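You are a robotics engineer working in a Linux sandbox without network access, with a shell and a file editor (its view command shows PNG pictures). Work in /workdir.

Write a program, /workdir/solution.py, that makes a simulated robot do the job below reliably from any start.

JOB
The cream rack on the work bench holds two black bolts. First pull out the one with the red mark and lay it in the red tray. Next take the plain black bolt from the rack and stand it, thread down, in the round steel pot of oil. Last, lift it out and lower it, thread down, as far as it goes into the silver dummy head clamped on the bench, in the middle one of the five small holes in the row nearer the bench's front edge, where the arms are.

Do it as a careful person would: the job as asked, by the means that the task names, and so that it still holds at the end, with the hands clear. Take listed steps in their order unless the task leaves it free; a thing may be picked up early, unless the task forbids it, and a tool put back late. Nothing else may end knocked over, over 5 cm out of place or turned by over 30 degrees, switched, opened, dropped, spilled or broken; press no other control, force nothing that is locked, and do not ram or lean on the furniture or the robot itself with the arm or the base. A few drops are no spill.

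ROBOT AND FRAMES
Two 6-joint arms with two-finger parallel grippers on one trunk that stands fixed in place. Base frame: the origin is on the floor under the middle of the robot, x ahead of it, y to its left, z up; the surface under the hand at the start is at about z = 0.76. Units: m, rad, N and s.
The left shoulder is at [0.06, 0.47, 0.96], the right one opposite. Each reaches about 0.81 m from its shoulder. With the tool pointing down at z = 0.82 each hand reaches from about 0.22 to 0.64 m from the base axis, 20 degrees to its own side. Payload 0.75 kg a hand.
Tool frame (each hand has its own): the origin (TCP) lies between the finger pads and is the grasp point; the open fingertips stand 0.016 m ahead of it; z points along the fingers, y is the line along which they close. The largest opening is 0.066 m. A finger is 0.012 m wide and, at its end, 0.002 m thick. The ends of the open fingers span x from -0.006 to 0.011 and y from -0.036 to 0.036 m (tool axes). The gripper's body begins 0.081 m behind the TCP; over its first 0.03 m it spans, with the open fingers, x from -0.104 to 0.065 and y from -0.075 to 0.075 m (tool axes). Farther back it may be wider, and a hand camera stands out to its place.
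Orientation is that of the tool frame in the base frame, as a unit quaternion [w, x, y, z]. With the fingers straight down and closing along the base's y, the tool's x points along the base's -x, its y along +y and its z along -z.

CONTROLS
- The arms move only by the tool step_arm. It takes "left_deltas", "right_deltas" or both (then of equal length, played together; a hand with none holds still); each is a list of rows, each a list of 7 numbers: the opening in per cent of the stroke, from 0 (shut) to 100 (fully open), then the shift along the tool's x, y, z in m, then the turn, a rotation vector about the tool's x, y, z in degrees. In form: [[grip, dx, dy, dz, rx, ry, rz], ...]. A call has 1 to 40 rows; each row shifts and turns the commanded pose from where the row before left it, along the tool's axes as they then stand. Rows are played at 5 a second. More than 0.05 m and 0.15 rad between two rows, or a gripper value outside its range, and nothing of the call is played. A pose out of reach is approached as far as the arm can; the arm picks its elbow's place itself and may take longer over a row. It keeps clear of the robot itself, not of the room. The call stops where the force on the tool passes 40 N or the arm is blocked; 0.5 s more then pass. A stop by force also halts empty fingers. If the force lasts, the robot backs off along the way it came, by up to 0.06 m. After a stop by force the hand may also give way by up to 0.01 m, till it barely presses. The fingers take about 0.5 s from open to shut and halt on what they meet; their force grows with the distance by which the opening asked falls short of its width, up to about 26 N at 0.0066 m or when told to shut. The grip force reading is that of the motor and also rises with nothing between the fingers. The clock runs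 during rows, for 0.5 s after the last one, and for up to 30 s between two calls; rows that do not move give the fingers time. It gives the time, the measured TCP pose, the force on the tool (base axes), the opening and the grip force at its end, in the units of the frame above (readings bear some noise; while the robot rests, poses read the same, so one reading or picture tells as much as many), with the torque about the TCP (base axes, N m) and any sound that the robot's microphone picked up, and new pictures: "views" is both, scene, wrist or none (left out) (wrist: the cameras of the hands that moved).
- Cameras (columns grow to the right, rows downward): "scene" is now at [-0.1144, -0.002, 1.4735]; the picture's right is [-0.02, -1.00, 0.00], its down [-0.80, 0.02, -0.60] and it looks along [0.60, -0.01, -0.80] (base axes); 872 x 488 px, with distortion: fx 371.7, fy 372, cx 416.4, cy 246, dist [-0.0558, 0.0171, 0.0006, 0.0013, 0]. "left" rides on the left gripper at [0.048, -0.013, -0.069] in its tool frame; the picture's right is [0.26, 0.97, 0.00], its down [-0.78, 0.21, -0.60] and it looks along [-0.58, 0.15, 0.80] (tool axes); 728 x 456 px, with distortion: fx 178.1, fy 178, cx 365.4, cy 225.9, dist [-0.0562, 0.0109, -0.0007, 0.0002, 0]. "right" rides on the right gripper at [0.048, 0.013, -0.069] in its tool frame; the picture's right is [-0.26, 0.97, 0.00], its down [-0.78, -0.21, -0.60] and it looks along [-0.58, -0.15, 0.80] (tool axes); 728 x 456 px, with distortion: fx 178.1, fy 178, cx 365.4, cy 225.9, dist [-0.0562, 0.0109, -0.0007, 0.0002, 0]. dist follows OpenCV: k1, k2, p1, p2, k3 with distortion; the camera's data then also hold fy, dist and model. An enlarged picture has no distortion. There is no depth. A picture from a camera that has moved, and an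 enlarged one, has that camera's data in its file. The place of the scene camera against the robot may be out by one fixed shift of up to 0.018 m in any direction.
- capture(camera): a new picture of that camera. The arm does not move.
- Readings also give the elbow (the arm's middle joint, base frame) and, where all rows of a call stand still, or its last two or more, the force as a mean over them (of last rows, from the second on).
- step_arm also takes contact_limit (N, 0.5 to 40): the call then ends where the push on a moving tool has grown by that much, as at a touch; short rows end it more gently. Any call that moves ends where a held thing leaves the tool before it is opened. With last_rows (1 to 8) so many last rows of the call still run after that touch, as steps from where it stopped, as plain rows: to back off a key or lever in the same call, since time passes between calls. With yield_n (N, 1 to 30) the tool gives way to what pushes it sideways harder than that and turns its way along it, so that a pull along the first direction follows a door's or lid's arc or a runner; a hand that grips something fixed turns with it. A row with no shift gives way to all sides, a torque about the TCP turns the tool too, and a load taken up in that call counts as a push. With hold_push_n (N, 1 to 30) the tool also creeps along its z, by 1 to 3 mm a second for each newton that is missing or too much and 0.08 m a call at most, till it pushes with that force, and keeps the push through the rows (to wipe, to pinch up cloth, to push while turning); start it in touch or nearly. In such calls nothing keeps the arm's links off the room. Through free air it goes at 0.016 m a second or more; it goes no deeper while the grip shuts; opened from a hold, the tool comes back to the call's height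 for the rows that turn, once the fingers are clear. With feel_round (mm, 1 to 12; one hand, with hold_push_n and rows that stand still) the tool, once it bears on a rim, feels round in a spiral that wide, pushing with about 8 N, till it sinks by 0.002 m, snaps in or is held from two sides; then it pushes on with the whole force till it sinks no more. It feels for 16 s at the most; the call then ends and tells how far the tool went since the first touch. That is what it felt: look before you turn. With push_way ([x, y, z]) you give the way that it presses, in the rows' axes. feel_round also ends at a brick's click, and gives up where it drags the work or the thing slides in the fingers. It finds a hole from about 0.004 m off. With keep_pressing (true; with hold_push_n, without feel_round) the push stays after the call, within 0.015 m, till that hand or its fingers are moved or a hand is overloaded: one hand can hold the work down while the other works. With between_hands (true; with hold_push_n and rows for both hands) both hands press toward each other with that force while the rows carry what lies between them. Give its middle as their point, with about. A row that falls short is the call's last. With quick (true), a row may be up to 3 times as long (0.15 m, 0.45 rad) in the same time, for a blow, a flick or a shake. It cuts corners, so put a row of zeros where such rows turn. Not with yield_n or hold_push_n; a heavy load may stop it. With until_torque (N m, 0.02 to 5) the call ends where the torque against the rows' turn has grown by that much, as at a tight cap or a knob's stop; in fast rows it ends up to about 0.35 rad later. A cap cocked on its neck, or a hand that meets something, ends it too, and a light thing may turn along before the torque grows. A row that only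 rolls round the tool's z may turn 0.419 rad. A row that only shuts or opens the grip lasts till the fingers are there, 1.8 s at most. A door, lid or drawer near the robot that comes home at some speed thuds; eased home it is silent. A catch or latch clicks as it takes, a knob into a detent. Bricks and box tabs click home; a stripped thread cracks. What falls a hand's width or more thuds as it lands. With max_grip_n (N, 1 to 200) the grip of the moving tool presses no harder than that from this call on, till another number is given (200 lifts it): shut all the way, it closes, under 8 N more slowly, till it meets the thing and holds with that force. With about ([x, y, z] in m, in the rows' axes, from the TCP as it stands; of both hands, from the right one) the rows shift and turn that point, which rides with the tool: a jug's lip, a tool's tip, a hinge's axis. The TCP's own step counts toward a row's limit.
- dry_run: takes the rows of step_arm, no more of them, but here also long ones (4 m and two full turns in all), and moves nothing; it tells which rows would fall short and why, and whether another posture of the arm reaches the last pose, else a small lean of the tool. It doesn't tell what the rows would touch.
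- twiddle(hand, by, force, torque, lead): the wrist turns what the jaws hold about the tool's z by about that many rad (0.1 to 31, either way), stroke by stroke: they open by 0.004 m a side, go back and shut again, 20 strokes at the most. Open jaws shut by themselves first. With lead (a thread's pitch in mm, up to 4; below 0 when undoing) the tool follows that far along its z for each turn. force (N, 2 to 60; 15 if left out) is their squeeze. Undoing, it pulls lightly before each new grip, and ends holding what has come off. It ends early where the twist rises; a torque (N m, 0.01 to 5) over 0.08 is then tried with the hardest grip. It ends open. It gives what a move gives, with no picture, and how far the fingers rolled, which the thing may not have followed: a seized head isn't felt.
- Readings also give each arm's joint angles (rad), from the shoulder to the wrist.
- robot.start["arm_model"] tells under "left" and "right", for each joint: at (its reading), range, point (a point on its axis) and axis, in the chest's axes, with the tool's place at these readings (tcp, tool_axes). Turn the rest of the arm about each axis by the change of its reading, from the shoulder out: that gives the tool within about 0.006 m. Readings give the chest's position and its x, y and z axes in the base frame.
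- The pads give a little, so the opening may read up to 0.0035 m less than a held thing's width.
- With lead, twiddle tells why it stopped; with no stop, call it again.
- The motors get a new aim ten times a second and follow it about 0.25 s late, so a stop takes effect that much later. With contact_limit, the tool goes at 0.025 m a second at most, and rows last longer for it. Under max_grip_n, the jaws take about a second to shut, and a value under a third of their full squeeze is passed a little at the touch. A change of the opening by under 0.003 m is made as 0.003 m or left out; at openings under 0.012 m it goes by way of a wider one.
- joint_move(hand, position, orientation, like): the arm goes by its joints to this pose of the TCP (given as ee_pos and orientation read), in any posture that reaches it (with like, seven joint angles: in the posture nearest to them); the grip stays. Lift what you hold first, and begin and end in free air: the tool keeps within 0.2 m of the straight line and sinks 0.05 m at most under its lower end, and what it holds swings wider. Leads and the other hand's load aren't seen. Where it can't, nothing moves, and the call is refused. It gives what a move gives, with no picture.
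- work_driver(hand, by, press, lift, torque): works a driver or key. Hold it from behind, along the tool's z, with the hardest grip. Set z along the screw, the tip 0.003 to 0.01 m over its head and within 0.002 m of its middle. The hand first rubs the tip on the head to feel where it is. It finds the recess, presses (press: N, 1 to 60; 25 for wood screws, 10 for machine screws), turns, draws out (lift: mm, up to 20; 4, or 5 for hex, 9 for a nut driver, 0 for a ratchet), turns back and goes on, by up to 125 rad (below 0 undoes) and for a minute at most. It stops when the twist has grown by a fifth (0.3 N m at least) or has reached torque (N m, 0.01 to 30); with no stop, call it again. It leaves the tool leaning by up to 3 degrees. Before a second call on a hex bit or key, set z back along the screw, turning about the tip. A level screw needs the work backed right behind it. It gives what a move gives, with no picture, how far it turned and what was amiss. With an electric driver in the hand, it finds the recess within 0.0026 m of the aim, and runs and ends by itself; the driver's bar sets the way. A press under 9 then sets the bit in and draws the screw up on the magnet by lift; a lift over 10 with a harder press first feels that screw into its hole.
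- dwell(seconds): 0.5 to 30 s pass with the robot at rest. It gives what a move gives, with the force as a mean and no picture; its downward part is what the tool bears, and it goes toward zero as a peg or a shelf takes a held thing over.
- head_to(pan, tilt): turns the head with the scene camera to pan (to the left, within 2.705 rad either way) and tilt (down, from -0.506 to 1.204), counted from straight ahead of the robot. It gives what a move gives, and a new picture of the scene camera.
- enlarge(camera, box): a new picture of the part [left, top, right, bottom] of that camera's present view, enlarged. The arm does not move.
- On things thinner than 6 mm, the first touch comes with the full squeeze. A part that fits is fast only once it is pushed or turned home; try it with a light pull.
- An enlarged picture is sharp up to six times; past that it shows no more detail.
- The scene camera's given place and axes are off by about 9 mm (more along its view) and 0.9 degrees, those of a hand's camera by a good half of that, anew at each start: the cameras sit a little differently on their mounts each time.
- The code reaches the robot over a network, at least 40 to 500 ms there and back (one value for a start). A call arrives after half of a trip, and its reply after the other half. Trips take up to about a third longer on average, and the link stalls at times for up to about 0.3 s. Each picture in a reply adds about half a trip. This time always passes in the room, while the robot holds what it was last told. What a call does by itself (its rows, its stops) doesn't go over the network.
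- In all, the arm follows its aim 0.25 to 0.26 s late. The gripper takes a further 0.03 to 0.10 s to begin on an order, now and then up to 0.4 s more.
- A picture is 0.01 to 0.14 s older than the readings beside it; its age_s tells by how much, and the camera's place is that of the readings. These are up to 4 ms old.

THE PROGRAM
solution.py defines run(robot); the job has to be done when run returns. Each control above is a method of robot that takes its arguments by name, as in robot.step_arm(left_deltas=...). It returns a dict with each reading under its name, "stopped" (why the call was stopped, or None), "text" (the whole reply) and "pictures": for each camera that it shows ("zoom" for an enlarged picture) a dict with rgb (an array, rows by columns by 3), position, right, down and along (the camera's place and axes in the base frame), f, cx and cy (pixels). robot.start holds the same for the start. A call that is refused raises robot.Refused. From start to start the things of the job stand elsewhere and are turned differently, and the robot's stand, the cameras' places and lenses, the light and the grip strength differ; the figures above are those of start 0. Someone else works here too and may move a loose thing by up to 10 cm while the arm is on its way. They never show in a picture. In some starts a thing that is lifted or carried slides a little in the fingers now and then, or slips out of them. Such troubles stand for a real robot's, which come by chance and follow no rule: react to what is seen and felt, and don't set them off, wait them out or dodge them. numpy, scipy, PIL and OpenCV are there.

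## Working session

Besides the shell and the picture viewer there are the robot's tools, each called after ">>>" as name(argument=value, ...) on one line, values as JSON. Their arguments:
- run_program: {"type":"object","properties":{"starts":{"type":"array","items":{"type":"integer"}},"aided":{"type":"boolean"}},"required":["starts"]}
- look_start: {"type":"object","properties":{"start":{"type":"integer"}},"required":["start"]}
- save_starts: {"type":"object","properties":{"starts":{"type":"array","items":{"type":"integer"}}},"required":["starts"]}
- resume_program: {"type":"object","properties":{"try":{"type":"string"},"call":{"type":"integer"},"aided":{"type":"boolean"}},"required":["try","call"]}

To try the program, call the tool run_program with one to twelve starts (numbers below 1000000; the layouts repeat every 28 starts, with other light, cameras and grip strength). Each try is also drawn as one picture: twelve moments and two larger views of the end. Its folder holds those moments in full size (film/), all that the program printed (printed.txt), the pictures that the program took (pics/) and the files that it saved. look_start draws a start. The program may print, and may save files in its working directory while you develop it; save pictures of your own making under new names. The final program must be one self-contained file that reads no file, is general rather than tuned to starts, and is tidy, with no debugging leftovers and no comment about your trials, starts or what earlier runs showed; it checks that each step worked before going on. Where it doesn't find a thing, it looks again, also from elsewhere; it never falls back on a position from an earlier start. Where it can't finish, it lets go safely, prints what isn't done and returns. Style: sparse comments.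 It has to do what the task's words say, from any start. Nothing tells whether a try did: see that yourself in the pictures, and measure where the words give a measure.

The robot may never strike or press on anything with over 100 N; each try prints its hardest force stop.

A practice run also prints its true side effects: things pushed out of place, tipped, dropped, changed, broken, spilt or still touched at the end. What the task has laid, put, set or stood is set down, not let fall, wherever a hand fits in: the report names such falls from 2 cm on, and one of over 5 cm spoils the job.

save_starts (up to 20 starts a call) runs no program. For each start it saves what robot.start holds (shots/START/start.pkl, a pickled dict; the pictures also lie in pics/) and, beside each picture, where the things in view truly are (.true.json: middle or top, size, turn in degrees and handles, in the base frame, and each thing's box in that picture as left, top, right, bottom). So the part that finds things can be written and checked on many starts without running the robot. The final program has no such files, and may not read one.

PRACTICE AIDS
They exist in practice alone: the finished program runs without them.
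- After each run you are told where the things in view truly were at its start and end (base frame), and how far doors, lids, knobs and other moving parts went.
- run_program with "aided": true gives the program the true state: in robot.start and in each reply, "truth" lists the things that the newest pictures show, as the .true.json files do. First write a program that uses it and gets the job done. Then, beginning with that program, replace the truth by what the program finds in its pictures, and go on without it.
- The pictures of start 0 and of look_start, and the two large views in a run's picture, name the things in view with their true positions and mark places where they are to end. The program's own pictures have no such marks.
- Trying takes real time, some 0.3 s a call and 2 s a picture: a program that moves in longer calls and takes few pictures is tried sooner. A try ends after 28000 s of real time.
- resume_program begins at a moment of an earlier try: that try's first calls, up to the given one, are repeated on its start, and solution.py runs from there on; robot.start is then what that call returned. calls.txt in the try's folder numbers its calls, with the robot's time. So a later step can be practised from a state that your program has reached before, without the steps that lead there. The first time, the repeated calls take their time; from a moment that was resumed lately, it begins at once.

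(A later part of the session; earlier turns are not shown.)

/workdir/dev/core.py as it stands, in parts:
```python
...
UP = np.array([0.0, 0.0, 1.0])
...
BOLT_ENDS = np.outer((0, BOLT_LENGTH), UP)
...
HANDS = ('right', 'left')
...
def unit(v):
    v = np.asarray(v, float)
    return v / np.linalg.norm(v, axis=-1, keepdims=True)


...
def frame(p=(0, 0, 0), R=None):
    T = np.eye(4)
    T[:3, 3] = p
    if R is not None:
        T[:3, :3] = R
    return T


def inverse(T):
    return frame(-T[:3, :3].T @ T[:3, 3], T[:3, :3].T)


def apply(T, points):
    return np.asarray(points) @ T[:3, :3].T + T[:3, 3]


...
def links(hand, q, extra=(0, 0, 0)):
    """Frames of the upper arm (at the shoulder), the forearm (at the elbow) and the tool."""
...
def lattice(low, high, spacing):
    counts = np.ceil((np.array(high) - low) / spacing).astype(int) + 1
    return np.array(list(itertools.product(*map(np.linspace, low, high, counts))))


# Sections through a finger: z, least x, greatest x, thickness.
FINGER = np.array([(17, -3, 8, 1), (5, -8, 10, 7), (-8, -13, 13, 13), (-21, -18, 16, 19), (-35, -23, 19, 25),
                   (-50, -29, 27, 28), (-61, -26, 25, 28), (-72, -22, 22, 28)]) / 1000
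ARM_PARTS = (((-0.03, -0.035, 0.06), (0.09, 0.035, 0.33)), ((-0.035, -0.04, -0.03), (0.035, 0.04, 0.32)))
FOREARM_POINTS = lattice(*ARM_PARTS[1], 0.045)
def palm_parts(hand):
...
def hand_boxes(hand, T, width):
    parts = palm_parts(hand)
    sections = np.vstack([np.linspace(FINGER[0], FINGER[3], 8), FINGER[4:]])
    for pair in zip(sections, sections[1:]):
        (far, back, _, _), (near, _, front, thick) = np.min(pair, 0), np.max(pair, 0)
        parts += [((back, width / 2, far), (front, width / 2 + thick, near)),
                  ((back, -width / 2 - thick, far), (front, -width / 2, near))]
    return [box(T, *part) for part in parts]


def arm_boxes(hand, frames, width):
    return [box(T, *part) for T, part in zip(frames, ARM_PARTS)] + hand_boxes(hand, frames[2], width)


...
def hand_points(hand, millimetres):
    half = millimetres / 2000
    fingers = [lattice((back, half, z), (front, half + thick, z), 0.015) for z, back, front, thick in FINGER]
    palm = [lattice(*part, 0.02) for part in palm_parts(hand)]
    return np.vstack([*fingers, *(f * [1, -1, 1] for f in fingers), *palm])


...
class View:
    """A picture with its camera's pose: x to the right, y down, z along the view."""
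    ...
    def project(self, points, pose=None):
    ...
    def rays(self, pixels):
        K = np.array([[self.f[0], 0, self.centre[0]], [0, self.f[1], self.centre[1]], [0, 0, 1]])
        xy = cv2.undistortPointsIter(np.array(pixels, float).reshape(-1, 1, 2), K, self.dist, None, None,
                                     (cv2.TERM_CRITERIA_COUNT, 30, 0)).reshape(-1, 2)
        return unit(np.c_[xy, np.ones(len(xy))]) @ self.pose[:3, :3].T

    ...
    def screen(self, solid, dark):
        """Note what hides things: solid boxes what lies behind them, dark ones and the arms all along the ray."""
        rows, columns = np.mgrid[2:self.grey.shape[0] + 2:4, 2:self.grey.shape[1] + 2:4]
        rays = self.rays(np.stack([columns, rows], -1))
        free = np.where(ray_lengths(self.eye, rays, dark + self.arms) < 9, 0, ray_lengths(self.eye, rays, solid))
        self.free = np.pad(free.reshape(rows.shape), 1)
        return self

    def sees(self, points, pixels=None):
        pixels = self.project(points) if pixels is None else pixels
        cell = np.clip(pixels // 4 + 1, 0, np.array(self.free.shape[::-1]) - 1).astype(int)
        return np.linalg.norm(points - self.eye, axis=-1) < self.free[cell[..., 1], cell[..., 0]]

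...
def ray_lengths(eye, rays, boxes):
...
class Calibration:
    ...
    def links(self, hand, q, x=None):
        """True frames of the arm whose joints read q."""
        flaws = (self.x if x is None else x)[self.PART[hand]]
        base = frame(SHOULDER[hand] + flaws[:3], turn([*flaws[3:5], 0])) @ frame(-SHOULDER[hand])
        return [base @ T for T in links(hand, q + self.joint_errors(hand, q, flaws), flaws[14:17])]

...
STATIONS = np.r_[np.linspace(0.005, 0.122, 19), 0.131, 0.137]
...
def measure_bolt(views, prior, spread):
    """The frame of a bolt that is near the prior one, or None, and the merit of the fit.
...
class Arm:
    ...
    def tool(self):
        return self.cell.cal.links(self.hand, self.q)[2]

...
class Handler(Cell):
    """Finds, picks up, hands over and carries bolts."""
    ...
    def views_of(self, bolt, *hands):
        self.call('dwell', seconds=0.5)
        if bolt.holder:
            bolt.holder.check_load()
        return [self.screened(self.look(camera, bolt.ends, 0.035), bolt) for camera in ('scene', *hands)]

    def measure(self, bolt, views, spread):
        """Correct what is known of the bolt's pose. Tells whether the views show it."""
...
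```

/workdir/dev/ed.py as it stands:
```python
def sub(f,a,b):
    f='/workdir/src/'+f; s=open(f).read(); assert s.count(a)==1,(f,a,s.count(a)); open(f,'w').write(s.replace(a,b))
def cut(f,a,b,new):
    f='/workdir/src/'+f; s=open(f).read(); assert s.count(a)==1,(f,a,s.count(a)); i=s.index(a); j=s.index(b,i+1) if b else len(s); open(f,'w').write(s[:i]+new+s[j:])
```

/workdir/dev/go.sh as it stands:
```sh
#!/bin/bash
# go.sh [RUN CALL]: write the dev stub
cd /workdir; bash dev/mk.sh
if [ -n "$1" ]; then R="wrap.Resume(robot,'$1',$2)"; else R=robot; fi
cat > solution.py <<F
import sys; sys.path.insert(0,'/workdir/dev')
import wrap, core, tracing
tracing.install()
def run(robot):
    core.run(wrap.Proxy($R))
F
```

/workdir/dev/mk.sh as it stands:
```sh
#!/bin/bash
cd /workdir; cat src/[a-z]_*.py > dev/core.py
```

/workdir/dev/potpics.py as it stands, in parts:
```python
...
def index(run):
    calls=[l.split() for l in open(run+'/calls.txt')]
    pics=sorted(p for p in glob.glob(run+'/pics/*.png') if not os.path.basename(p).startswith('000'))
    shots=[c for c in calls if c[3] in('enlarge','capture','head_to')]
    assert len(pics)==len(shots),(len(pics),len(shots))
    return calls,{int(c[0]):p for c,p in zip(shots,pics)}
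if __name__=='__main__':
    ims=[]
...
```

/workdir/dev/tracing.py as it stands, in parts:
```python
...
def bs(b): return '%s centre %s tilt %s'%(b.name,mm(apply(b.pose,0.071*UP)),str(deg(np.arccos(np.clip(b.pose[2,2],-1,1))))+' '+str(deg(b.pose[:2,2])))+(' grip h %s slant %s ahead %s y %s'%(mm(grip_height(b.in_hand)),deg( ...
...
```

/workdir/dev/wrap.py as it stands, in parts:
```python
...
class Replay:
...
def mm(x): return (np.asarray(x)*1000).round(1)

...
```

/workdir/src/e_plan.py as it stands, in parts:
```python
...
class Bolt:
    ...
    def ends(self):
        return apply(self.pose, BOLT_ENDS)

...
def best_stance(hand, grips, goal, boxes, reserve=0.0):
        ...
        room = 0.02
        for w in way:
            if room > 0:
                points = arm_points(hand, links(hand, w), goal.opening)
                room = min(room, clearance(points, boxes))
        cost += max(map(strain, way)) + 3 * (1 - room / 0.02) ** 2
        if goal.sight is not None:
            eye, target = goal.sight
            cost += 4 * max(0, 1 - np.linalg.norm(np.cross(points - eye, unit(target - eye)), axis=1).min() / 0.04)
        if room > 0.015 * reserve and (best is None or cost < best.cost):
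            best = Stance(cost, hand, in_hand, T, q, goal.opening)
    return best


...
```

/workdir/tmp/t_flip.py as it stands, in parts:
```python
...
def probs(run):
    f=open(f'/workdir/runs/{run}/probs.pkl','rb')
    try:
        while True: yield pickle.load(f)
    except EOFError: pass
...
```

View /workdir/tmp/m.png

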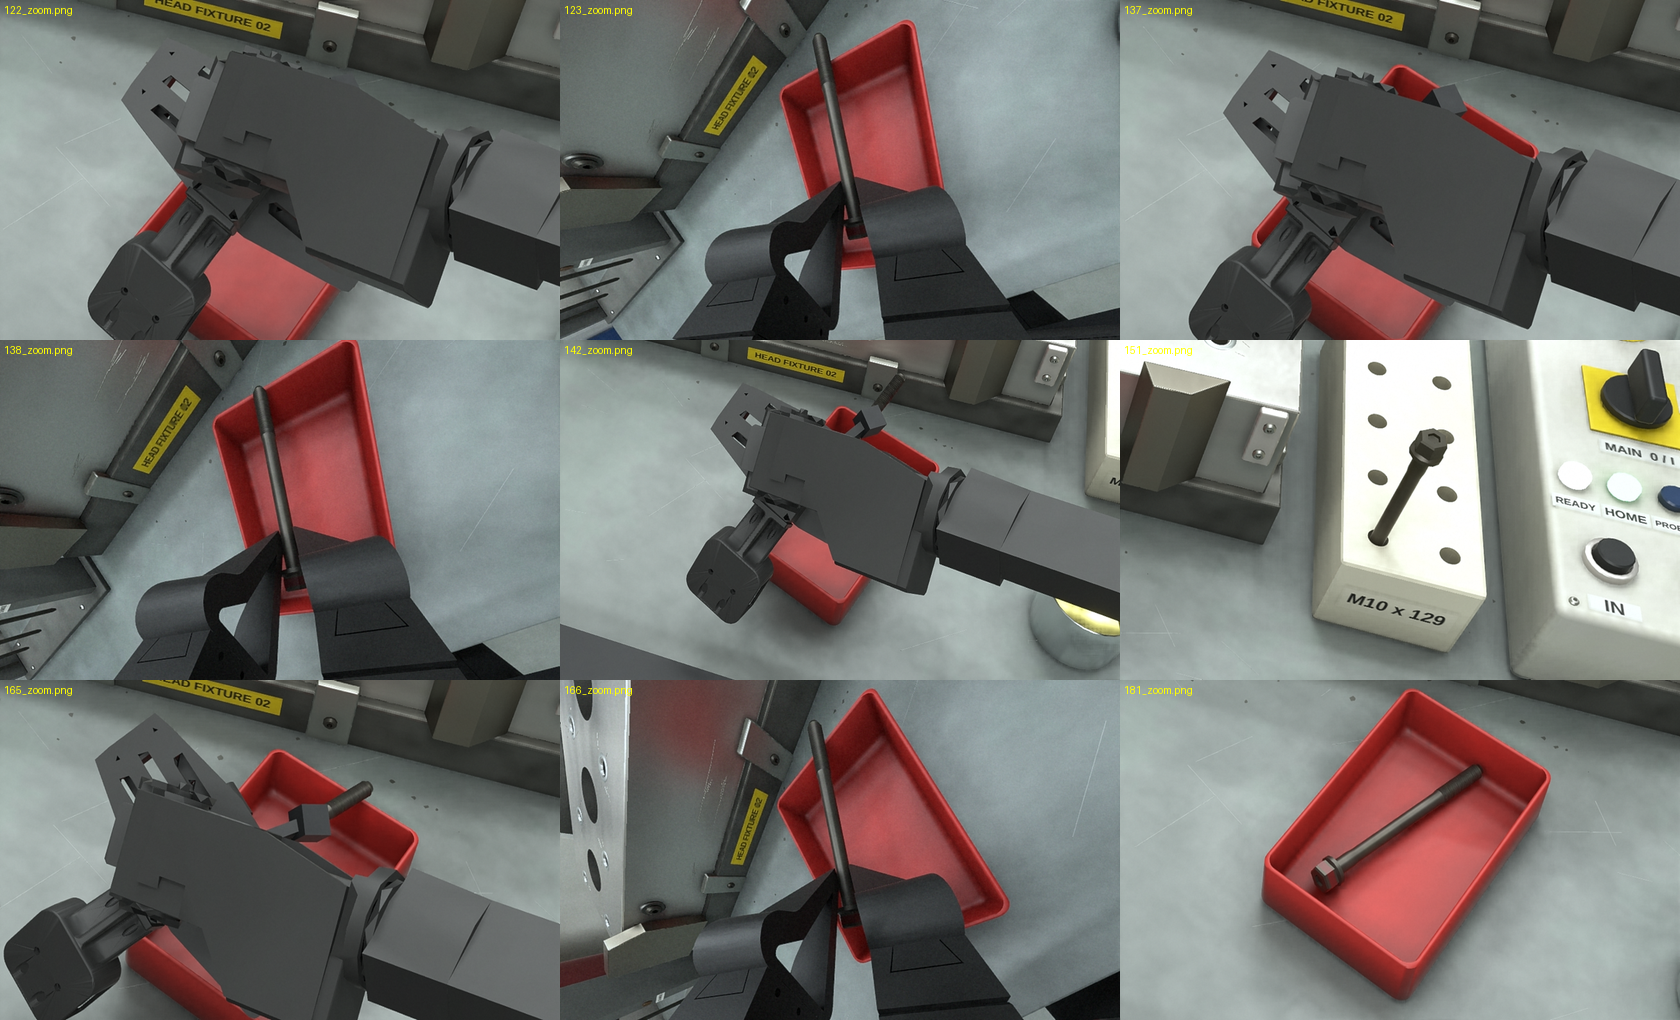

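```bash
cd /workdir && sed -n '/^def bolt_evidence/,/^def fit_fallen/p' solution.py | head -110
```

```text
def bolt_evidence(view, tips, axes, slack, by_length=False):
    """For each supposed bolt, how well the picture shows its outline, and how much of that is in sight.

    By length, a foreshortened bolt counts for less, as is fair where the axes differ widely.
    """
    middles = tips[:, None] + STATIONS[:, None] * axes[:, None]
    pixels = view.project(middles)
    slack = max(slack, 1.2 / np.median(view.scale(middles[:100, 10])))
    spokes = view.project(middles + 0.001 * unit(np.cross(axes, tips - view.eye))[:, None]) - pixels
    inner, outer = (1000 * r[:, None] * spokes for r in (np.maximum(GIRTH - 1.3 * slack, 0), GIRTH + slack))
    sides = [view.step(pixels + s * inner, pixels + s * outer, STATIONS) for s in (-1, 1)]
    seen = view.sees(middles, pixels)
    steel = np.where(STATIONS > SHANK_LENGTH, 1, pick(view.steel, pixels))
    blank = expit((pick(view.tones, pixels)[..., 0] + 0.5) / 0.1) * np.exp(-(np.maximum(*sides) / 0.15) ** 2)
    edges = 0.4 * np.maximum(*sides) + 0.6 * np.minimum(*sides)
    evidence = ((steel * edges - 0.7 * np.maximum(blank, 0.5 - steel)) * seen).sum(1)
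    sight = seen.sum(1)
    for end, way, radius in ((0, -1, 0.0037), (BOLT_LENGTH, 1, 0.0078)):
        point = tips + end * axes
        cosine = np.abs((unit(point - view.eye) * axes).sum(1, keepdims=True))
        stretch = way * axes / np.sqrt(np.maximum(1 - cosine ** 2, 0.04))
        inside, outside = (view.project(point + (radius * cosine + k * slack) * stretch)[:, None] for k in (-1.5, 1.5))
        seen = 2 * view.sees(point)
        evidence, sight = evidence + seen * view.step(inside, outside, np.array([end]))[:, 0], sight + seen
    sine = np.linalg.norm(np.cross(axes, unit(middles[:, 10] - view.eye)), axis=1)
    weight = np.minimum(2 * sine, 1) * (1.4 * sine if by_length else np.minimum(2 * sine, 1))
    return weight * evidence, weight * sight


def fit_bolt(views, supposed, guesses, by_length=False):
    """Breed the guesses, in m, till they fit the pictures. Gives the best tip and axis, and the evidence for them.

    Supposed turns guesses into tips, axes and how unlikely they are.
    """
    random, first = np.random.default_rng(0), guesses
    for slack in np.maximum(np.geomspace(0.003, 0.0003, 30), 0.0007):
        tips, axes, odds = supposed(guesses)
        evidence, sight = np.sum([np.hstack([bolt_evidence(view, tips[k:k + 20000], axes[k:k + 20000], slack, by_length)
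                                             for k in range(0, len(tips), 20000)]) for view in views], axis=0)
        best = np.argsort(odds + 0.15 * sight - evidence)[:100]
        a, b, c = guesses[best][random.integers(100, size=(3, 1500))]
        stride, jitter = random.uniform(0, 1, (2, 1500, 1)) ** 2
        young = a + stride * (b - c) + 2 * jitter * random.normal(0, slack, a.shape)
        young = np.where(random.uniform(size=a.shape) < 0.06, random.choice(first, len(a)), young)
        guesses = np.vstack([guesses[best], young])
    best = best[:30]
    return tips[best].mean(0), unit(axes[best].mean(0)), evidence[best].mean(), sight[best].mean()


def measure_bolt(views, prior, spread):
    """The frame of a bolt that is near the prior one, or None, and the merit of the fit.

    The spread is that of the shift of its middle, in its own axes, and of its two leans.
    """
    lever = BOLT_LENGTH / 2
    spread = np.array(spread) * [1, 1, 1, lever, lever]

    def supposed(d):
        axes = unit(np.c_[d[:, 3:], np.full(len(d), lever)])
        odds = np.log1p((d / spread) ** 2 / 3).sum(1)
        return apply(prior, d[:, :3] + lever * (UP - axes)), axes @ prior[:3, :3].T, odds

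    tip, axis, evidence, sight = fit_bolt(views, supposed, spread * np.random.default_rng(0).standard_t(4, (40000, 5)))
    y = unit(prior[:3, 1] - axis * (prior[:3, 1] @ axis))
    pose = frame(tip, np.column_stack([np.cross(y, axis), y, axis]))
    return pose if evidence > max(3.5, 0.3 * sight) else None, evidence - 0.15 * sight


def fit_fallen(views, supposed, guesses):
```

```bash
cd /workdir && bash dev/go.sh
```

```text
(no output)
```

>>> run_program(starts=[4034], aided=true)

```text
start 4034: the program ran to its end; ended at 399 s after 196 calls; force stops 0; side effects: none; picture: runs/053_start4034/film.png
truly, at the start (base frame, m): red-marked reject bolt middle [0.55, -0.262, 0.837], turned 48.0 degrees; reject tray top [0.375, 0.022, 0.764], turned 158.0 degrees; head bolt middle [0.5, -0.218, 0.837], turned -90.0 degrees; steel oil pot middle [0.343, -0.192, 0.79], turned 7.0 degrees; black run-in button middle [0.515, -0.352, 0.836], slid to -0.0 (shut 0.0, open 0.004); green run-out button middle [0.515, -0.412, 0.836], slid to -0.0 (shut 0.0, open 0.004); red parts tray middle [0.375, 0.022, 0.78], turned 158.0 degrees; main switch middle [0.655, -0.382, 0.844], turned to 90.0 degrees (shut 0.0, open 90.0); bolt rack middle [0.6, -0.24, 0.79], turned -90.0 degrees; red emergency stop button middle [0.75, -0.382, 0.857], slid to 0.0 (shut 0.0, open 0.008); dummy head on the bench middle [0.63, 0.083, 0.843], turned -90.0 degrees
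truly, at the end (base frame, m): red-marked reject bolt middle [0.384, 0.032, 0.771], turned -114.0 degrees; reject tray top [0.375, 0.022, 0.764], turned 158.0 degrees; head bolt middle [0.582, 0.095, 0.843], turned -58.0 degrees; steel oil pot middle [0.343, -0.192, 0.79], turned 7.0 degrees; probe tool zero button middle [0.518, 0.453, 1.016], slid to -0.0 (shut 0.0, open 0.004); probe tool slide switch middle [0.518, 0.497, 1.016], slid to 0.0 (shut 0.0, open 0.012); right seat foot middle [0.52, 0.441, 0.89], slid to -0.0 (shut 0.0, open 0.003); multi-probe tool middle [0.531, 0.585, 0.973], turned -90.0 degrees; green run-out button middle [0.515, -0.412, 0.836], slid to -0.0 (shut 0.0, open 0.004); fifth probe middle [0.52, 0.393, 0.845], slid to -0.0 (shut 0.0, open 0.014); black run-in button middle [0.515, -0.352, 0.836], slid to -0.0 (shut 0.0, open 0.004); fourth probe middle [0.52, 0.489, 0.845], slid to -0.0 (shut 0.0, open 0.014); third probe middle [0.52, 0.585, 0.845], slid to -0.0 (shut 0.0, open 0.014); second probe middle [0.52, 0.681, 0.845], slid to -0.0 (shut 0.0, open 0.014); main switch middle [0.655, -0.382, 0.844], turned to 90.0 degrees (shut 0.0, open 90.0)
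truly, parts that move: black run-in button slides from 0 (shut) to 4 (open) mm: -0 at the start, -0 to -0 on the way, -0 at the end; green run-out button slides from 0 (shut) to 4 (open) mm: -0 at the start, -0 to -0 on the way, -0 at the end; main switch turns from 0 (shut) to 90 (open) degrees: 90 at the start, 90 to 90 on the way, 90 at the end; red emergency stop button slides from 0 (shut) to 8 (open) mm: 0 at the start, 0 to 0 on the way, 0 at the end; probe tool zero button slides from 0 (shut) to 4 (open) mm: -0 at the start, -0 to -0 on the way, -0 at the end; probe tool slide switch slides from 0 (shut) to 12 (open) mm: 0 at the start, 0 to 0 on the way, 0 at the end; fourth probe slides from 0 (shut) to 14 (open) mm: -0 at the start, -0 to -0 on the way, -0 at the end; third probe slides from 0 (shut) to 14 (open) mm: -0 at the start, -0 to -0 on the way, -0 at the end
Done
```

```bash
cd /workdir && sed -n '/== lay_in_tray/,/== stand_in_pot/p' runs/053_start4034/log.txt | cut -c1-240
```

```text
#74 == lay_in_tray t 118.5
#74 == pick_up t 118.5
#74 seize right cost 7.9 h 96.1 slant 35.0 az 40.0 [ 14.  26. 114. -62. -24.  45.]
#75   grip right 0.028 -> 0.0279
#77   travel right [ 11.  17. 122. -64. -25.  52.] [ 521. -300.  890.]
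#80 measure True [18.3 30. ] red-marked centre [ 553.4 -272.   836.5] tilt 1.0 [-1.   0.1] truth(#80) [ 550. -262.  837.] tilt 0
#81    ease right [ 526.1 -294.1  884.5] miss [-0.1 -0.   0.4] [ 0.1 -0.1  0.2]  F [-13.  -4.   4.] 
#82    glide right [ 551.4 -272.8  861.7] miss [-0.3  0.2  0.1] [-0.2  0.2 -0.2]  F [-12.  -5.   6.] 
#83   grip right 0 -> 0.0086
#83 seized red-marked centre [ 553.7 -272.3  836.5] tilt 1.1 [-1.1  0.2] grip h 95.9 slant 35.4 ahead 1.2 y 0.0
#84    glide right [ 552.1 -274.1  941.4] miss [ 0.1 -1.  -2. ] [-0.4  0.4 -0.1] tip miss [-0.5 -1.7 -2. ] F [-0.  1. -9.] 
#87   travel right [ 68.  48.  63. -29.  65. -69.] [361.  23. 839.]
#91   travel right [ 12. -29. 111.   0.  89.  -0.] [ 294. -429. 1099.]
#93 found tray [383.4  16. ] -22.3 [(89, [0.375, 0.022, 0.78], 158.0)]
#95   travel right [ 68.  48.  63. -29.  65. -70.] [360.  24. 838.]
#98 measure True [ 9.6 16. ] red-marked centre [385.1  13.6 831.2] tilt 80.1 [-52.7  20.3] grip h 99.1 slant 38.7 ahead 1.8 y 1.2 truth(#98) [380.  23. 829.] tilt 81
#99    ease right [358.5  25.9 827.6] miss [-1.8 -0.4 -2.3] [-0.2  0.4  0. ] tip miss [-1.9 -0.4 -2.8] F [1. 3. 4.] 
#100    glide right [359.7  25.5 789.6] miss [-0.5 -0.8 -0.2] [-0.2  0.2  0.1] tip miss [-0.5 -0.6 -0.5] F [ -9. -22.   5.] 
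#101   grip right 0.018 -> 0.0179
#102    glide right [332.5  31.3 835.2] miss [-0.9  1.   2.9] [0.3 0.3 0.2]  F [10. 24. -6.] 
#103    glide right [332.4  32.1 875.7] miss [-0.1  0.8  0.5] [ 0.   0.1 -0.2]  F [-1. -3. -9.] 
#107   travel right [ 12. -29. 110.   0.  89.  -0.] [ 295. -430. 1100.]
#109 found tray [383.4  16.1] -22.3 [(105, [0.375, 0.022, 0.78], 158.0)]
#112 measure True [23.2 50. ] red-marked centre [391.8  25.6 771.1] tilt 88.1 [-51.8  24.3] truth(#112) [384.  32. 771.] tilt 88
#112 == stand_in_pot t 238.2
```

```bash
cd /workdir && cat > tmp/t_h1.py <<'E'
import sys,json; sys.path.insert(0,'/workdir/dev')
import wrap, core, numpy as np, pickle
from core import *
from wrap import mm, deg
from PIL import Image
from tracing import bs
def load(run,n):
    import glob
    f=glob.glob(f'/workdir/runs/{run}/pics/{n:03d}_*.png')[0]
    d=json.load(open(f[:-4]+'.json')); d['rgb']=np.asarray(Image.open(f).convert('RGB')); return d
run,others=sys.argv[1],sys.argv[2:]
rep=wrap.Replay(run)
def check(self,bolt,spread=Handler.HELD):
    arm=bolt.holder; g0=bolt.in_hand.copy()
    views=self.views_of(bolt,arm.hand); print('prior',bs(bolt))
    out=[]
    for name,v in [('own',views[1])]+[(o,None) for o in others]:
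        if v is None:
            r,n=name.split(':'); v=View(arm.hand,load(r,int(n))); v.pose=views[1].pose; v.arms=views[1].arms; v.screen([],[])
        bolt.in_hand=g0
        ok=self.measure(bolt,[v],spread); print(name,ok,np.round(measure_bolt.last,1),bs(bolt))
        im=v.rgb.copy()
        for G,c in ((g0,(0,255,0)),(bolt.in_hand,(0,255,255))):
            for p in v.project(apply(arm.tool@G,np.outer([0,0.04,0.129,0.142],UP))): cv2.circle(im,tuple(p.round().astype(int).tolist()),2,c,-1)
        out.append(im[:,182:546])
    Image.fromarray(np.hstack(out)).save('/workdir/tmp/m.png'); sys.exit()
Handler.check_hold=check
core.run(rep)
E
python3 tmp/t_h1.py 053_start4034 052_start4034:123 052_start4034:138 052_start4034:166; cp tmp/m.png tmp/m2.png; python3 tmp/t_h1.py 051_start3474 050_start3474:113
```

```text
prior red-marked centre [382.9  15.3 834.1] tilt 83.4 [-52.9  21. ] grip h 95.9 slant 35.4 ahead 1.2 y 0.0
own True [ 9.6 16. ] red-marked centre [385.1  13.6 831.2] tilt 80.1 [-52.7  20.3] grip h 99.1 slant 38.7 ahead 1.8 y 1.2
052_start4034:123 True [ 8.9 17. ] red-marked centre [391.3   9.9 830.3] tilt 80.9 [-52.6  20.7] grip h 106.2 slant 37.9 ahead 1.8 y 2.5
052_start4034:138 True [ 8.1 15. ] red-marked centre [386.1  11.4 831.4] tilt 80.4 [-52.5  20.7] grip h 100.8 slant 38.4 ahead 1.3 y 3.2
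052_start4034:166 True [ 7.9 16. ] red-marked centre [387.7  10.8 831.3] tilt 81.2 [-52.6  20.9] grip h 102.5 slant 37.5 ahead 1.6 y 3.2
prior red-marked centre [381.7  13.2 836.9] tilt 83.5 [-52.7  21.5] grip h 96.4 slant 35.0 ahead 1.1 y 0.0
own True [ 8.7 16. ] red-marked centre [382.7  12.4 835.6] tilt 81.7 [-52.6  21.2] grip h 97.8 slant 36.9 ahead 1.2 y 0.7
050_start3474:113 True [ 7.6 17. ] red-marked centre [384.9  11.  834.6] tilt 81.3 [-52.6  21.1] grip h 100.5 slant 37.2 ahead 1.5 y 1.2
```

View /workdir/tmp/m2.png

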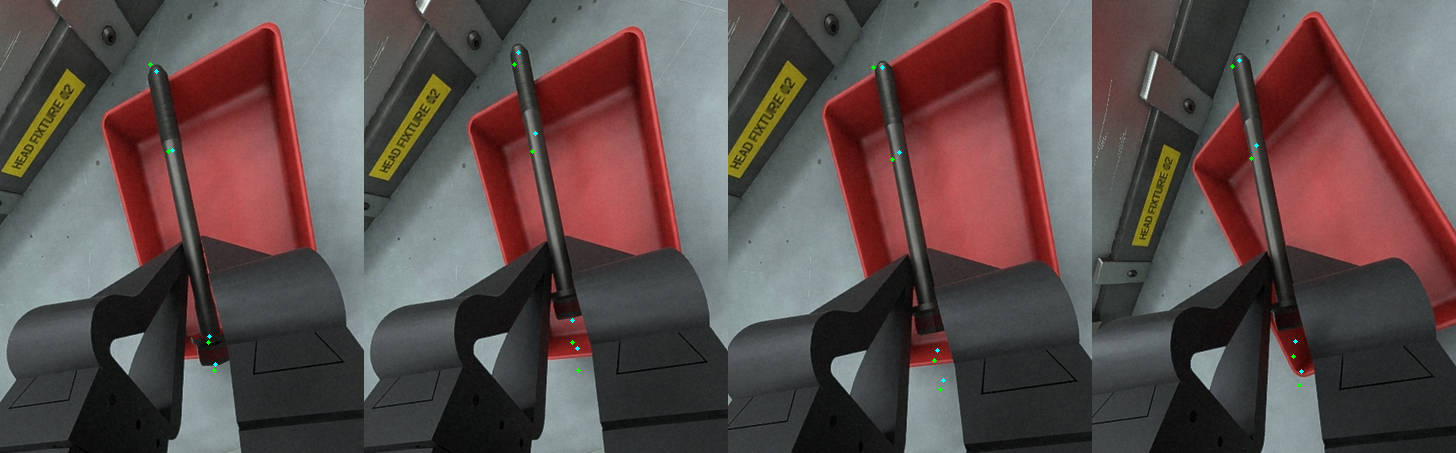

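```bash
cd /workdir && sed -i 's|^        out.append(im\[:,182:546\])|        m=cv2.resize((v.free[1:-1,1:-1]<0.01).astype(np.uint8),None,fx=4,fy=4,interpolation=0)[:456,:728]>0; im[m]=im[m]//2+np.uint8([0,0,90])\n        out.append(im[:,182:546])|' tmp/t_h1.py && python3 tmp/t_h1.py 053_start4034 052_start4034:123 052_start4034:138 052_start4034:166 >/dev/null
```

```text
Traceback (most recent call last):
  File "/workdir/tmp/t_h1.py", line 29, in <module>
    core.run(rep)
    ~~~~~~~~^^^^^
  File "/workdir/dev/core.py", line 1815, in run
    if not job.persist(*step):
           ~~~~~~~~~~~^^^^^^^
  File "/workdir/dev/core.py", line 1798, in persist
    step()
    ~~~~^^
  File "/workdir/dev/core.py", line 1663, in lay_in_tray
    T = self.carry(bolt, self.tray_goal, lambda: self.find('tray'))
  File "/workdir/dev/core.py", line 1554, in carry
    self.check_hold(bolt)
    ~~~~~~~~~~~~~~~^^^^^^
  File "/workdir/tmp/t_h1.py", line 25, in check
    m=cv2.resize((v.free[1:-1,1:-1]<0.01).astype(np.uint8),None,fx=4,fy=4,interpolation=0)[:456,:728]>0; im[m]=im[m]//2+np.uint8([0,0,90])
                                                                                                               ~~^^^
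IndexError: boolean index did not match indexed array along axis 0; size of axis is 453 but size of corresponding boolean axis is 456
```

View /workdir/tmp/m.png

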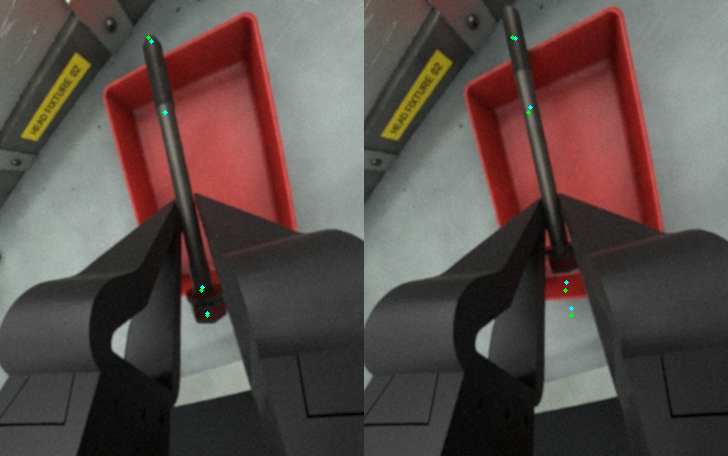

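```bash
cd /workdir && sed -i 's|\[:456,:728\]>0; im\[m\]|[:im.shape[0],:im.shape[1]]>0; m=np.pad(m,[(0,im.shape[k]-m.shape[k]) for k in (0,1)]); im[m]|; s|out.append(im\[:,182:546\])|out.append(im[:450,182:546])|' tmp/t_h1.py && python3 tmp/t_h1.py 053_start4034 052_start4034:123 052_start4034:138 052_start4034:166 >/dev/null
```

```text
(no output)
```

View /workdir/tmp/m.png

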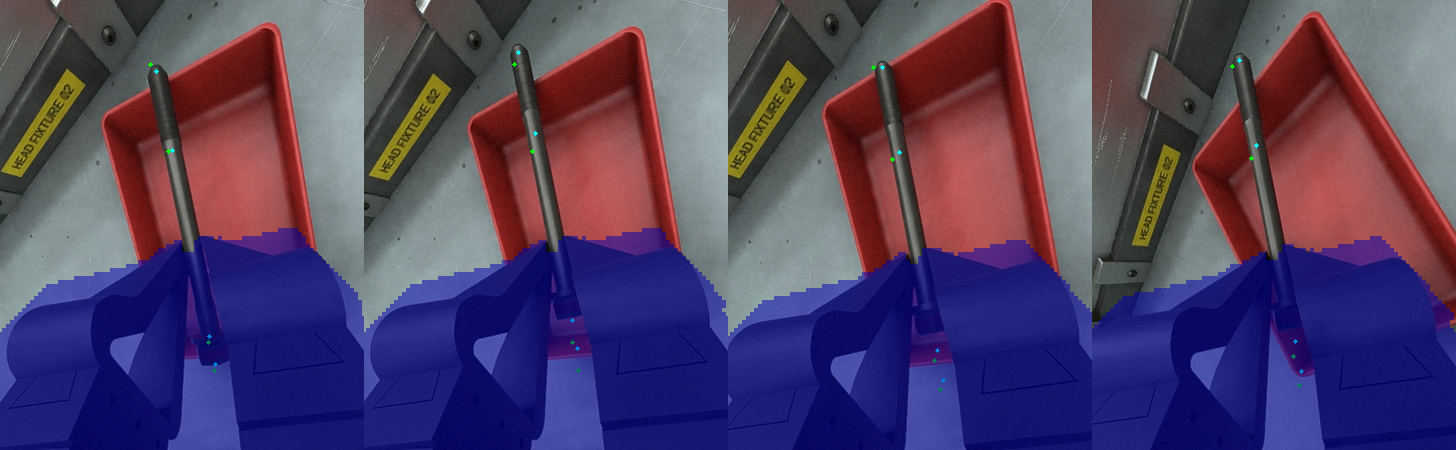

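```bash
cd /workdir && cat > tmp/t_h2.py <<'E'
import sys,json,glob; sys.path.insert(0,'/workdir/dev')
import wrap, core, numpy as np, pickle
from core import *
from wrap import mm
def probs(run):
    f=open(f'/workdir/runs/{run}/probs.pkl','rb'); out=[]
    try:
        while True: out.append(pickle.load(f))
    except EOFError: pass
    return out
def tool_of(v):
    k=HANDS.index(v.camera)*len(v.arms)//2
    T,half=v.arms[k+2]; low,high=palm_parts(v.camera)[0]
    tool=T@frame(-(np.array(low)+high)/2)
    T,half=v.arms[k+7]; width=2*((inverse(tool)@T)[1,3]-half[1])
    return tool,width
if __name__=='__main__':
    p=[p for p in probs('053_start4034') if p['n']==98][0]; v=p['views'][1]
    tool,w=tool_of(v); print(w,mm(apply(inverse(tool),v.eye)))
    for px in [(193,240),(205,280),(218,322),(231,362),(236,400),(241,448)]:
        r=v.rays([(px[0]+182,px[1])])[0]@tool[:3,:3]; e=apply(inverse(tool),v.eye)
        print(px,[tuple(mm(e+r*(x-e[0])/r[0]-[0,w/2,0]).round().tolist()) for x in (0.027,0.019,0.01,0,-0.02)])
E
python3 tmp/t_h2.py
```

```text
0.008699999999999918 [ 49.3  17.  -81.9]
(193, 240) [(27.0, 4.0, -29.0), (19.0, 1.0, -10.0), (10.0, -2.0, 11.0), (0.0, -6.0, 35.0), (-20.0, -13.0, 82.0)]
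(205, 280) [(27.0, 7.0, -49.0), (19.0, 6.0, -37.0), (10.0, 4.0, -23.0), (0.0, 1.0, -8.0), (-20.0, -4.0, 21.0)]
(218, 322) [(27.0, 9.0, -60.0), (19.0, 8.0, -52.0), (10.0, 7.0, -43.0), (0.0, 5.0, -34.0), (-20.0, 2.0, -14.0)]
(231, 362) [(27.0, 10.0, -67.0), (19.0, 10.0, -62.0), (10.0, 9.0, -56.0), (0.0, 8.0, -49.0), (-20.0, 6.0, -35.0)]
(236, 400) [(27.0, 10.0, -71.0), (19.0, 10.0, -68.0), (10.0, 9.0, -63.0), (0.0, 8.0, -58.0), (-20.0, 6.0, -49.0)]
(241, 448) [(27.0, 10.0, -75.0), (19.0, 10.0, -73.0), (10.0, 9.0, -70.0), (0.0, 8.0, -68.0), (-20.0, 6.0, -62.0)]
```

```bash
cd /workdir && cp dev/core.py dev/core_old.py && python3 - <<'E'
import sys; sys.path.insert(0,'dev')
from ed import sub
f='a_kin.py'
sub(f,"""# Sections through a finger: z, least x, greatest x, thickness.
FINGER = np.array([(17, -3, 8, 1), (5, -8, 10, 7), (-8, -13, 13, 13), (-21, -18, 16, 19), (-35, -23, 19, 25),
                   (-50, -29, 27, 28), (-61, -26, 25, 28), (-72, -22, 22, 28)]) / 1000
""","""# Sections through a finger: z, least x, greatest x, and least and greatest y from its pad.
FINGER = np.array([(17, -3, 8, 0, 1), (5, -8, 10, 0, 7), (-8, -13, 13, 1, 13), (-21, -18, 16, 3, 19),
                   (-35, -23, 19, 6, 25), (-50, -29, 27, 8, 28), (-61, -26, 25, 9, 28), (-72, -22, 22, 9, 28)]) / 1000
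""")
sub(f,"""        (far, back, _, _), (near, _, front, thick) = np.min(pair, 0), np.max(pair, 0)
        parts += [((back, width / 2, far), (front, width / 2 + thick, near)),
                  ((back, -width / 2 - thick, far), (front, -width / 2, near))]
""","""        (far, back, _, inner, _), (near, _, front, _, outer) = np.min(pair, 0), np.max(pair, 0)
        parts += [((back, width / 2 + inner, far), (front, width / 2 + outer, near)),
                  ((back, -width / 2 - outer, far), (front, -width / 2 - inner, near))]
""")
sub(f,"""    fingers = [lattice((back, half, z), (front, half + thick, z), 0.015) for z, back, front, thick in FINGER]
""","""    fingers = [lattice((back, half, z), (front, half + outer, z), 0.015) for z, back, front, _, outer in FINGER]
""")
E
bash dev/mk.sh; python3 tmp/t_h1.py 051_start3474 050_start3474:113; cp tmp/m.png tmp/m2.png;  python3 tmp/t_h1.py 053_start4034 052_start4034:123 052_start4034:138 052_start4034:166; python3 -c "
from PIL import Image; import numpy as np
a,b=[np.asarray(Image.open('/workdir/tmp/'+f)) for f in ('m.png','m2.png')]
Image.fromarray(np.hstack([a,b])).resize((1820,375)).save('/workdir/tmp/m.png')"
```

```text
prior red-marked centre [381.7  13.2 836.9] tilt 83.5 [-52.7  21.5] grip h 96.4 slant 35.0 ahead 1.1 y 0.0
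own True [14.1 25. ] red-marked centre [381.4  12.9 835.4] tilt 82.8 [-52.7  21.3] grip h 96.4 slant 35.8 ahead 2.0 y 0.5
050_start3474:113 True [11.4 25. ] red-marked centre [390.7   8.3 834.4] tilt 86.0 [-52.7  22.1] grip h 106.6 slant 32.5 ahead 3.4 y 1.6
prior red-marked centre [382.9  15.3 834.1] tilt 83.4 [-52.9  21. ] grip h 95.9 slant 35.4 ahead 1.2 y 0.0
own True [14.2 24. ] red-marked centre [385.3  14.2 828.8] tilt 81.8 [-52.8  20.8] grip h 99.3 slant 37.0 ahead 4.5 y 1.0
052_start4034:123 True [10.2 20. ] red-marked centre [390.3   9.9 831.1] tilt 82.0 [-52.8  20.8] grip h 105.1 slant 36.8 ahead 1.8 y 2.6
052_start4034:138 True [11.5 23. ] red-marked centre [395.5   7.7 830.5] tilt 73.1 [-51.5  18.6] grip h 110.6 slant 45.8 ahead -2.9 y 2.7
052_start4034:166 True [ 9.8 19. ] red-marked centre [389.8   9.7 831.4] tilt 79.3 [-52.6  20.2] grip h 104.7 slant 39.5 ahead 0.2 y 2.9
```

View /workdir/tmp/m.png

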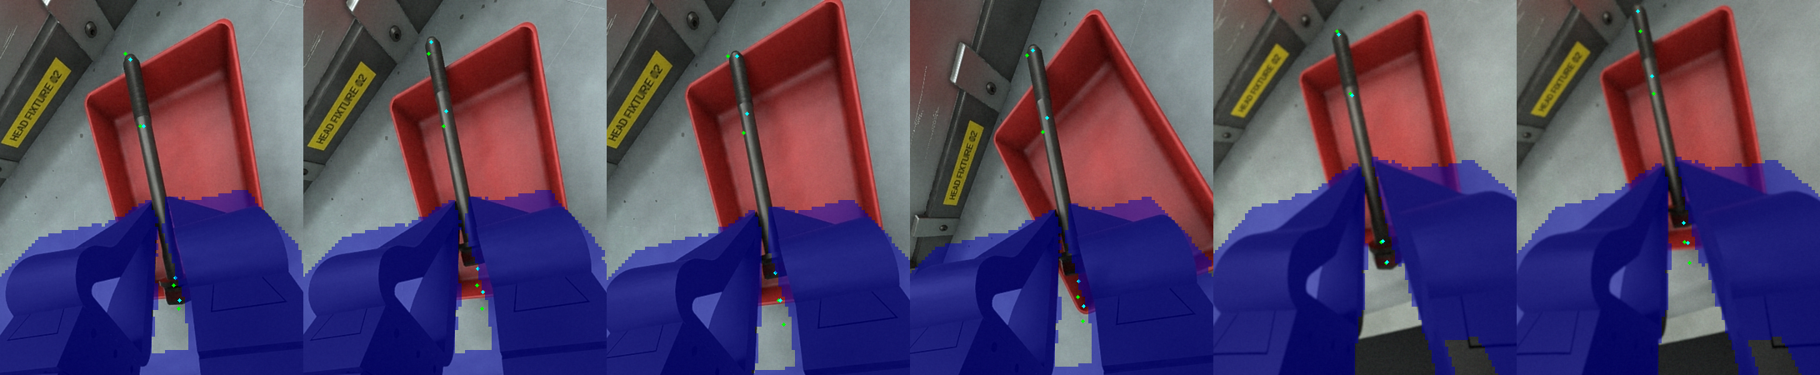

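```bash
cd /workdir && python3 - <<'E'
import sys; sys.path.insert(0,'dev')
from ed import sub
f='a_kin.py'
sub(f,"""# Sections through a finger: z, least x, greatest x, and least and greatest y from its pad.
FINGER = np.array([(17, -3, 8, 0, 1), (5, -8, 10, 0, 7), (-8, -13, 13, 1, 13), (-21, -18, 16, 3, 19),
                   (-35, -23, 19, 6, 25), (-50, -29, 27, 8, 28), (-61, -26, 25, 9, 28), (-72, -22, 22, 9, 28)]) / 1000
""","""# Sections through a finger: z, least x, greatest x, thickness.
FINGER = np.array([(17, -3, 8, 1), (5, -8, 10, 7), (-8, -13, 13, 13), (-21, -18, 16, 19), (-35, -23, 19, 25),
                   (-50, -29, 27, 28), (-61, -26, 25, 28), (-72, -22, 22, 28)]) / 1000
""")
sub(f,"""        (far, back, _, inner, _), (near, _, front, _, outer) = np.min(pair, 0), np.max(pair, 0)
        parts += [((back, width / 2 + inner, far), (front, width / 2 + outer, near)),
                  ((back, -width / 2 - outer, far), (front, -width / 2 - inner, near))]
""","""        (far, back, _, _), (near, _, front, thick) = np.min(pair, 0), np.max(pair, 0)
        parts += [((back, width / 2, far), (front, width / 2 + thick, near)),
                  ((back, -width / 2 - thick, far), (front, -width / 2, near))]
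""")
sub(f,"""    fingers = [lattice((back, half, z), (front, half + outer, z), 0.015) for z, back, front, _, outer in FINGER]
""","""    fingers = [lattice((back, half, z), (front, half + thick, z), 0.015) for z, back, front, thick in FINGER]
""")
E
bash dev/mk.sh; cmp dev/core.py dev/core_old.py && echo restored
cat > tmp/t_h3.py <<'E'
import sys,glob,os; sys.path.insert(0,'/workdir/dev'); sys.path.insert(0,'/workdir/tmp')
from t_h2 import *
for d in sorted(glob.glob('/workdir/runs/0[345]*/probs.pkl')):
    run=d.split('/')[-2]
    if run[:3] not in ('035','036','037','039','049','051','053'): continue
    out=[]
    try: ps=probs(run)
    except Exception as e: print(run,'ERR',e); continue
    for p in ps:
        if p['held']:
            pts=apply(p['prior'],np.outer(STATIONS,UP)); ends=apply(p['prior'],BOLT_ENDS)
            out.append('%s%s%s'%('L' if p['prior'][2,2]<0.5 else 'U',''.join('/%d%s'%(v.sees(pts).sum(),''.join(c for c,s in zip('th',v.sees(ends)) if s)) for v in p['views']),''))
    print(run,int(run.split('start')[1])%28,' '.join(out[:7]))
E
python3 tmp/t_h3.py; cat tmp/t_flow.py | head -70
```

```text
restored
036_start10 10 L/14t/16t U/13th/14t U/13th/14t U/13th/15t U/15th/16 U/14th/16 U/13th/14t
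036_start18 18 L/14t/16t U/12th/13t U/11th/14t U/12th/13t U/11th/13 U/13t/16t U/12t/16t
036_start22 22 U/13th/16t U/14th/15t L/7t/9t L/7t/8t U/12th/14t U/17th/16 U/16th/16
036_start27 27 L/0/14t U/10t/13t U/11t/13 U/10t/12t U/10t/13t U/10t/13t U/11t/13
037_start18 18 L/14t/16t U/11th/13t U/12th/14 U/12th/13 U/11th/13 U/11th/14 U/11th/14
039_start1131 11 L/15t/16t U/12th/14t U/11th/13 U/14th/16t U/15th/17t U/16th/16t
039_start204 8 L/15t/16t U/11th/14t U/12th/14 U/16th/16t U/18th/16 U/18th/15 U/18th/16
039_start513 9 U/13th/16t U/13th/15t L/15th/8t U/13th/14t U/12th/14
039_start822 10 L/14t/16t U/13th/13t U/14th/17 U/13th/16
049_start2001 13 L/15t/16t U/9t/8t U/8t/9t U/8t/9 U/8t/10t U/12t/16 U/12t/16
049_start2038 22 U/14th/15t U/14th/15t L/7t/9t U/13th/13t U/13th/13 U/7th/14 U/7th/14
049_start2075 3 U/13th/16t U/13th/15t L/7th/8t U/10th/13t U/10t/12 U/10t/11 U/16th/15t
049_start2112 12 U/13th/15t U/16th/16t L/8h/9t U/11t/13t U/11t/13 U/11th/13t U/17th/17
049_start2149 21 L/14t/16t U/12th/13t U/11t/13 U/15th/16t U/15th/16t
049_start2186 2 L/0/14t U/12th/12t U/13th/9 U/13th/9 U/15th/16t U/16th/17t
049_start2223 11 L/15t/14 L/17t/14 U/12th/14t U/11th/14t U/15th/16 U/15th/16t
049_start2260 20 L/14t/15 U/11th/14t U/11th/16 U/15th/14 U/15th/14
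049_start2297 1 L/15t/15t U/12th/13t U/12th/13 U/12th/13t U/21th/16 U/20th/16 U/21h/16
049_start2334 10 L/15t/16t U/13th/13t U/13th/14 U/13th/13t U/12th/13 U/14th/13t U/13th/12
049_start2371 19 L/15t/16t U/11th/13t U/11th/11 U/15th/16 U/15th/16
049_start2408 0 L/14t/16t U/11th/14t U/12th/14 U/16th/16t U/15th/16t
051_start3474 2 L/0/14t U/12th/12t U/13th/10 U/15th/16t U/16th/17t
053_start4034 2 L/0/13t U/13th/10t U/11th/9 U/11th/8 U/16th/17t U/15th/17t U/17th/17t
"""Walk through the plan without a robot."""
from plan import *
from multiprocessing import Pool
def gname(g): 
    T=inverse(g); s=np.arcsin(-T[2,2]); ah=-(T[:2,3]@T[:2,2])/np.cos(s)**2
    return '%.0f/%.0f/%.0f'%(1000*(T[2,3]-ah*np.sin(s)),deg(s),1000*ah)
class Stop(Exception): pass
def flow(a):
    k,seed,move=a; rng=np.random.default_rng([k,seed]); j=world(k); out=[]
    for arm in j.arms.values(): arm.q=parking(arm.hand)
    if move:
        for _ in range(100):
            tray,pot=j.tray,j.pot; d=np.r_[flat(rng.uniform(0,7))[:2]*rng.uniform(0.04,0.1),0]
            if seed%2: pot=shifted(pot,d)
            else: tray=shifted(tray,d)
            P=apply(tray,lattice((-.085,-.055,-0.02),(.085,.055,-0.02),0.02)); Q=apply(pot,0.04*flat(np.arange(12)*np.pi/6)-0.02*UP)
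            if clearance(np.vstack([P,Q]),j.fixtures()[1:])>0.01 and np.linalg.norm(P[:,None]-Q,axis=2).min()>0.03: j.tray,j.pot=tray,pot; break
    def seize(bolt,st):
        arm=j.arms[st.hand]; old=bolt.holder
        if old: bolt.let_go()
        d=rng.normal(0,1,3)*[0.001,0.0015,DEG]*(seed>0)
        bolt.in_hand=frame((d[0],0,0))@st.in_hand@frame(0.07*UP)@frame(d[1]*UP,turn([0,d[2],0]))@frame(-0.07*UP); bolt.holder,arm.held=arm,bolt; arm.q=st.q; arm.width=0.009
        out.append('%s%s %s(%.0f)'%('>' if old else '',st.hand[0].upper(),gname(st.in_hand),st.cost))
    j.seize=seize; j.check_hold=lambda *a:None; j.withdraw=lambda *a:None
    def go(arm,T,q): arm.q=j.cal.joints_for(arm.hand,T,q)
    j.go=go; j.park=lambda arm:setattr(arm,'q',parking(arm.hand))
    def lower(bolt,T): go(bolt.holder,T,bolt.holder.q); bolt.let_go(); bolt.rest=settled(bolt.rest,bolt.rest[:3,3]+UP,j.furniture(0)); out.append('ASIDE')
    j.lower=lower
    for arm in j.arms.values(): arm.glide=lambda *a,**k:None; arm.grip=lambda *a:None
    t=time.process_time()
    try:
        for name,goal in (('red-marked',j.tray_goal),('plain',j.pot_goal),('plain',j.hole_goal)):
            b=j.bolts[name]; T=j.carry(b,goal,lambda:None); b.holder.q=j.cal.joints_for(b.holder.hand,T,b.holder.q); b.let_go(); out.append('|')
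    except Trouble as e: out.append('TROUBLE %s'%e)
    return '%2d %d %s %3.0fs  %s'%(k,seed,mm(j.pot[:2,3]).round(),time.process_time()-t,' '.join(out))
if __name__=='__main__':
    for r in Pool(2).imap(flow,eval(sys.argv[1])): print(r,flush=True)
```

```bash
cd /workdir/tmp && export OMP_NUM_THREADS=1 && head -5 plan.py && timeout 280 python3 t_flow.py "[(k,0,0) for k in range(28)]" > flow_a.txt; cd /workdir && python3 - <<'E'
import sys; sys.path.insert(0,'dev')
from ed import sub
sub('e_plan.py',"""axis=1).min() / 0.04)
""","""axis=1).min() / 0.04)
            rays = unit(apply(ends[-1] @ in_hand, BOLT_ENDS) - eye)
            cost += 6 * (ray_lengths(eye, rays, arm_boxes(hand, links(hand, way[-1]), 0.009)) < 9).all()
""")
E
bash dev/mk.sh; cd tmp; timeout 280 python3 t_flow.py "[(k,0,0) for k in range(28)]" > flow_b.txt; wc -l flow_a.txt flow_b.txt; diff <(sed 's/ *[0-9]*s  / /' flow_a.txt) <(sed 's/ *[0-9]*s  / /' flow_b.txt)
```

```text
"""Plan-level harness."""
import sys, json, pickle, time; sys.path[:0]=['/workdir/dev','/workdir/tmp']
from post import *
def world(k,rng=None,move=0):
    r=R(); r.start=pickle.load(open(f'/workdir/shots/{k}/start.pkl','rb')); j=Job(r); dx,dy=shift(k)
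  28 flow_a.txt
  28 flow_b.txt
  56 total
3c3
<  2 0 [ 343. -192.] R 95/35/2(9) | R 95/35/2(2) | L 108/35/4(5) |
---
>  2 0 [ 343. -192.] R 110/22/7(13) | R 95/35/2(2) | L 108/35/4(5) |
5c5
<  4 0 [ 442. -117.] R 110/22/7(9) | R 95/35/2(2) | L 108/35/4(4) |
---
>  4 0 [ 442. -117.] R 110/22/7(10) | R 95/35/2(2) | L 108/35/4(4) |
```

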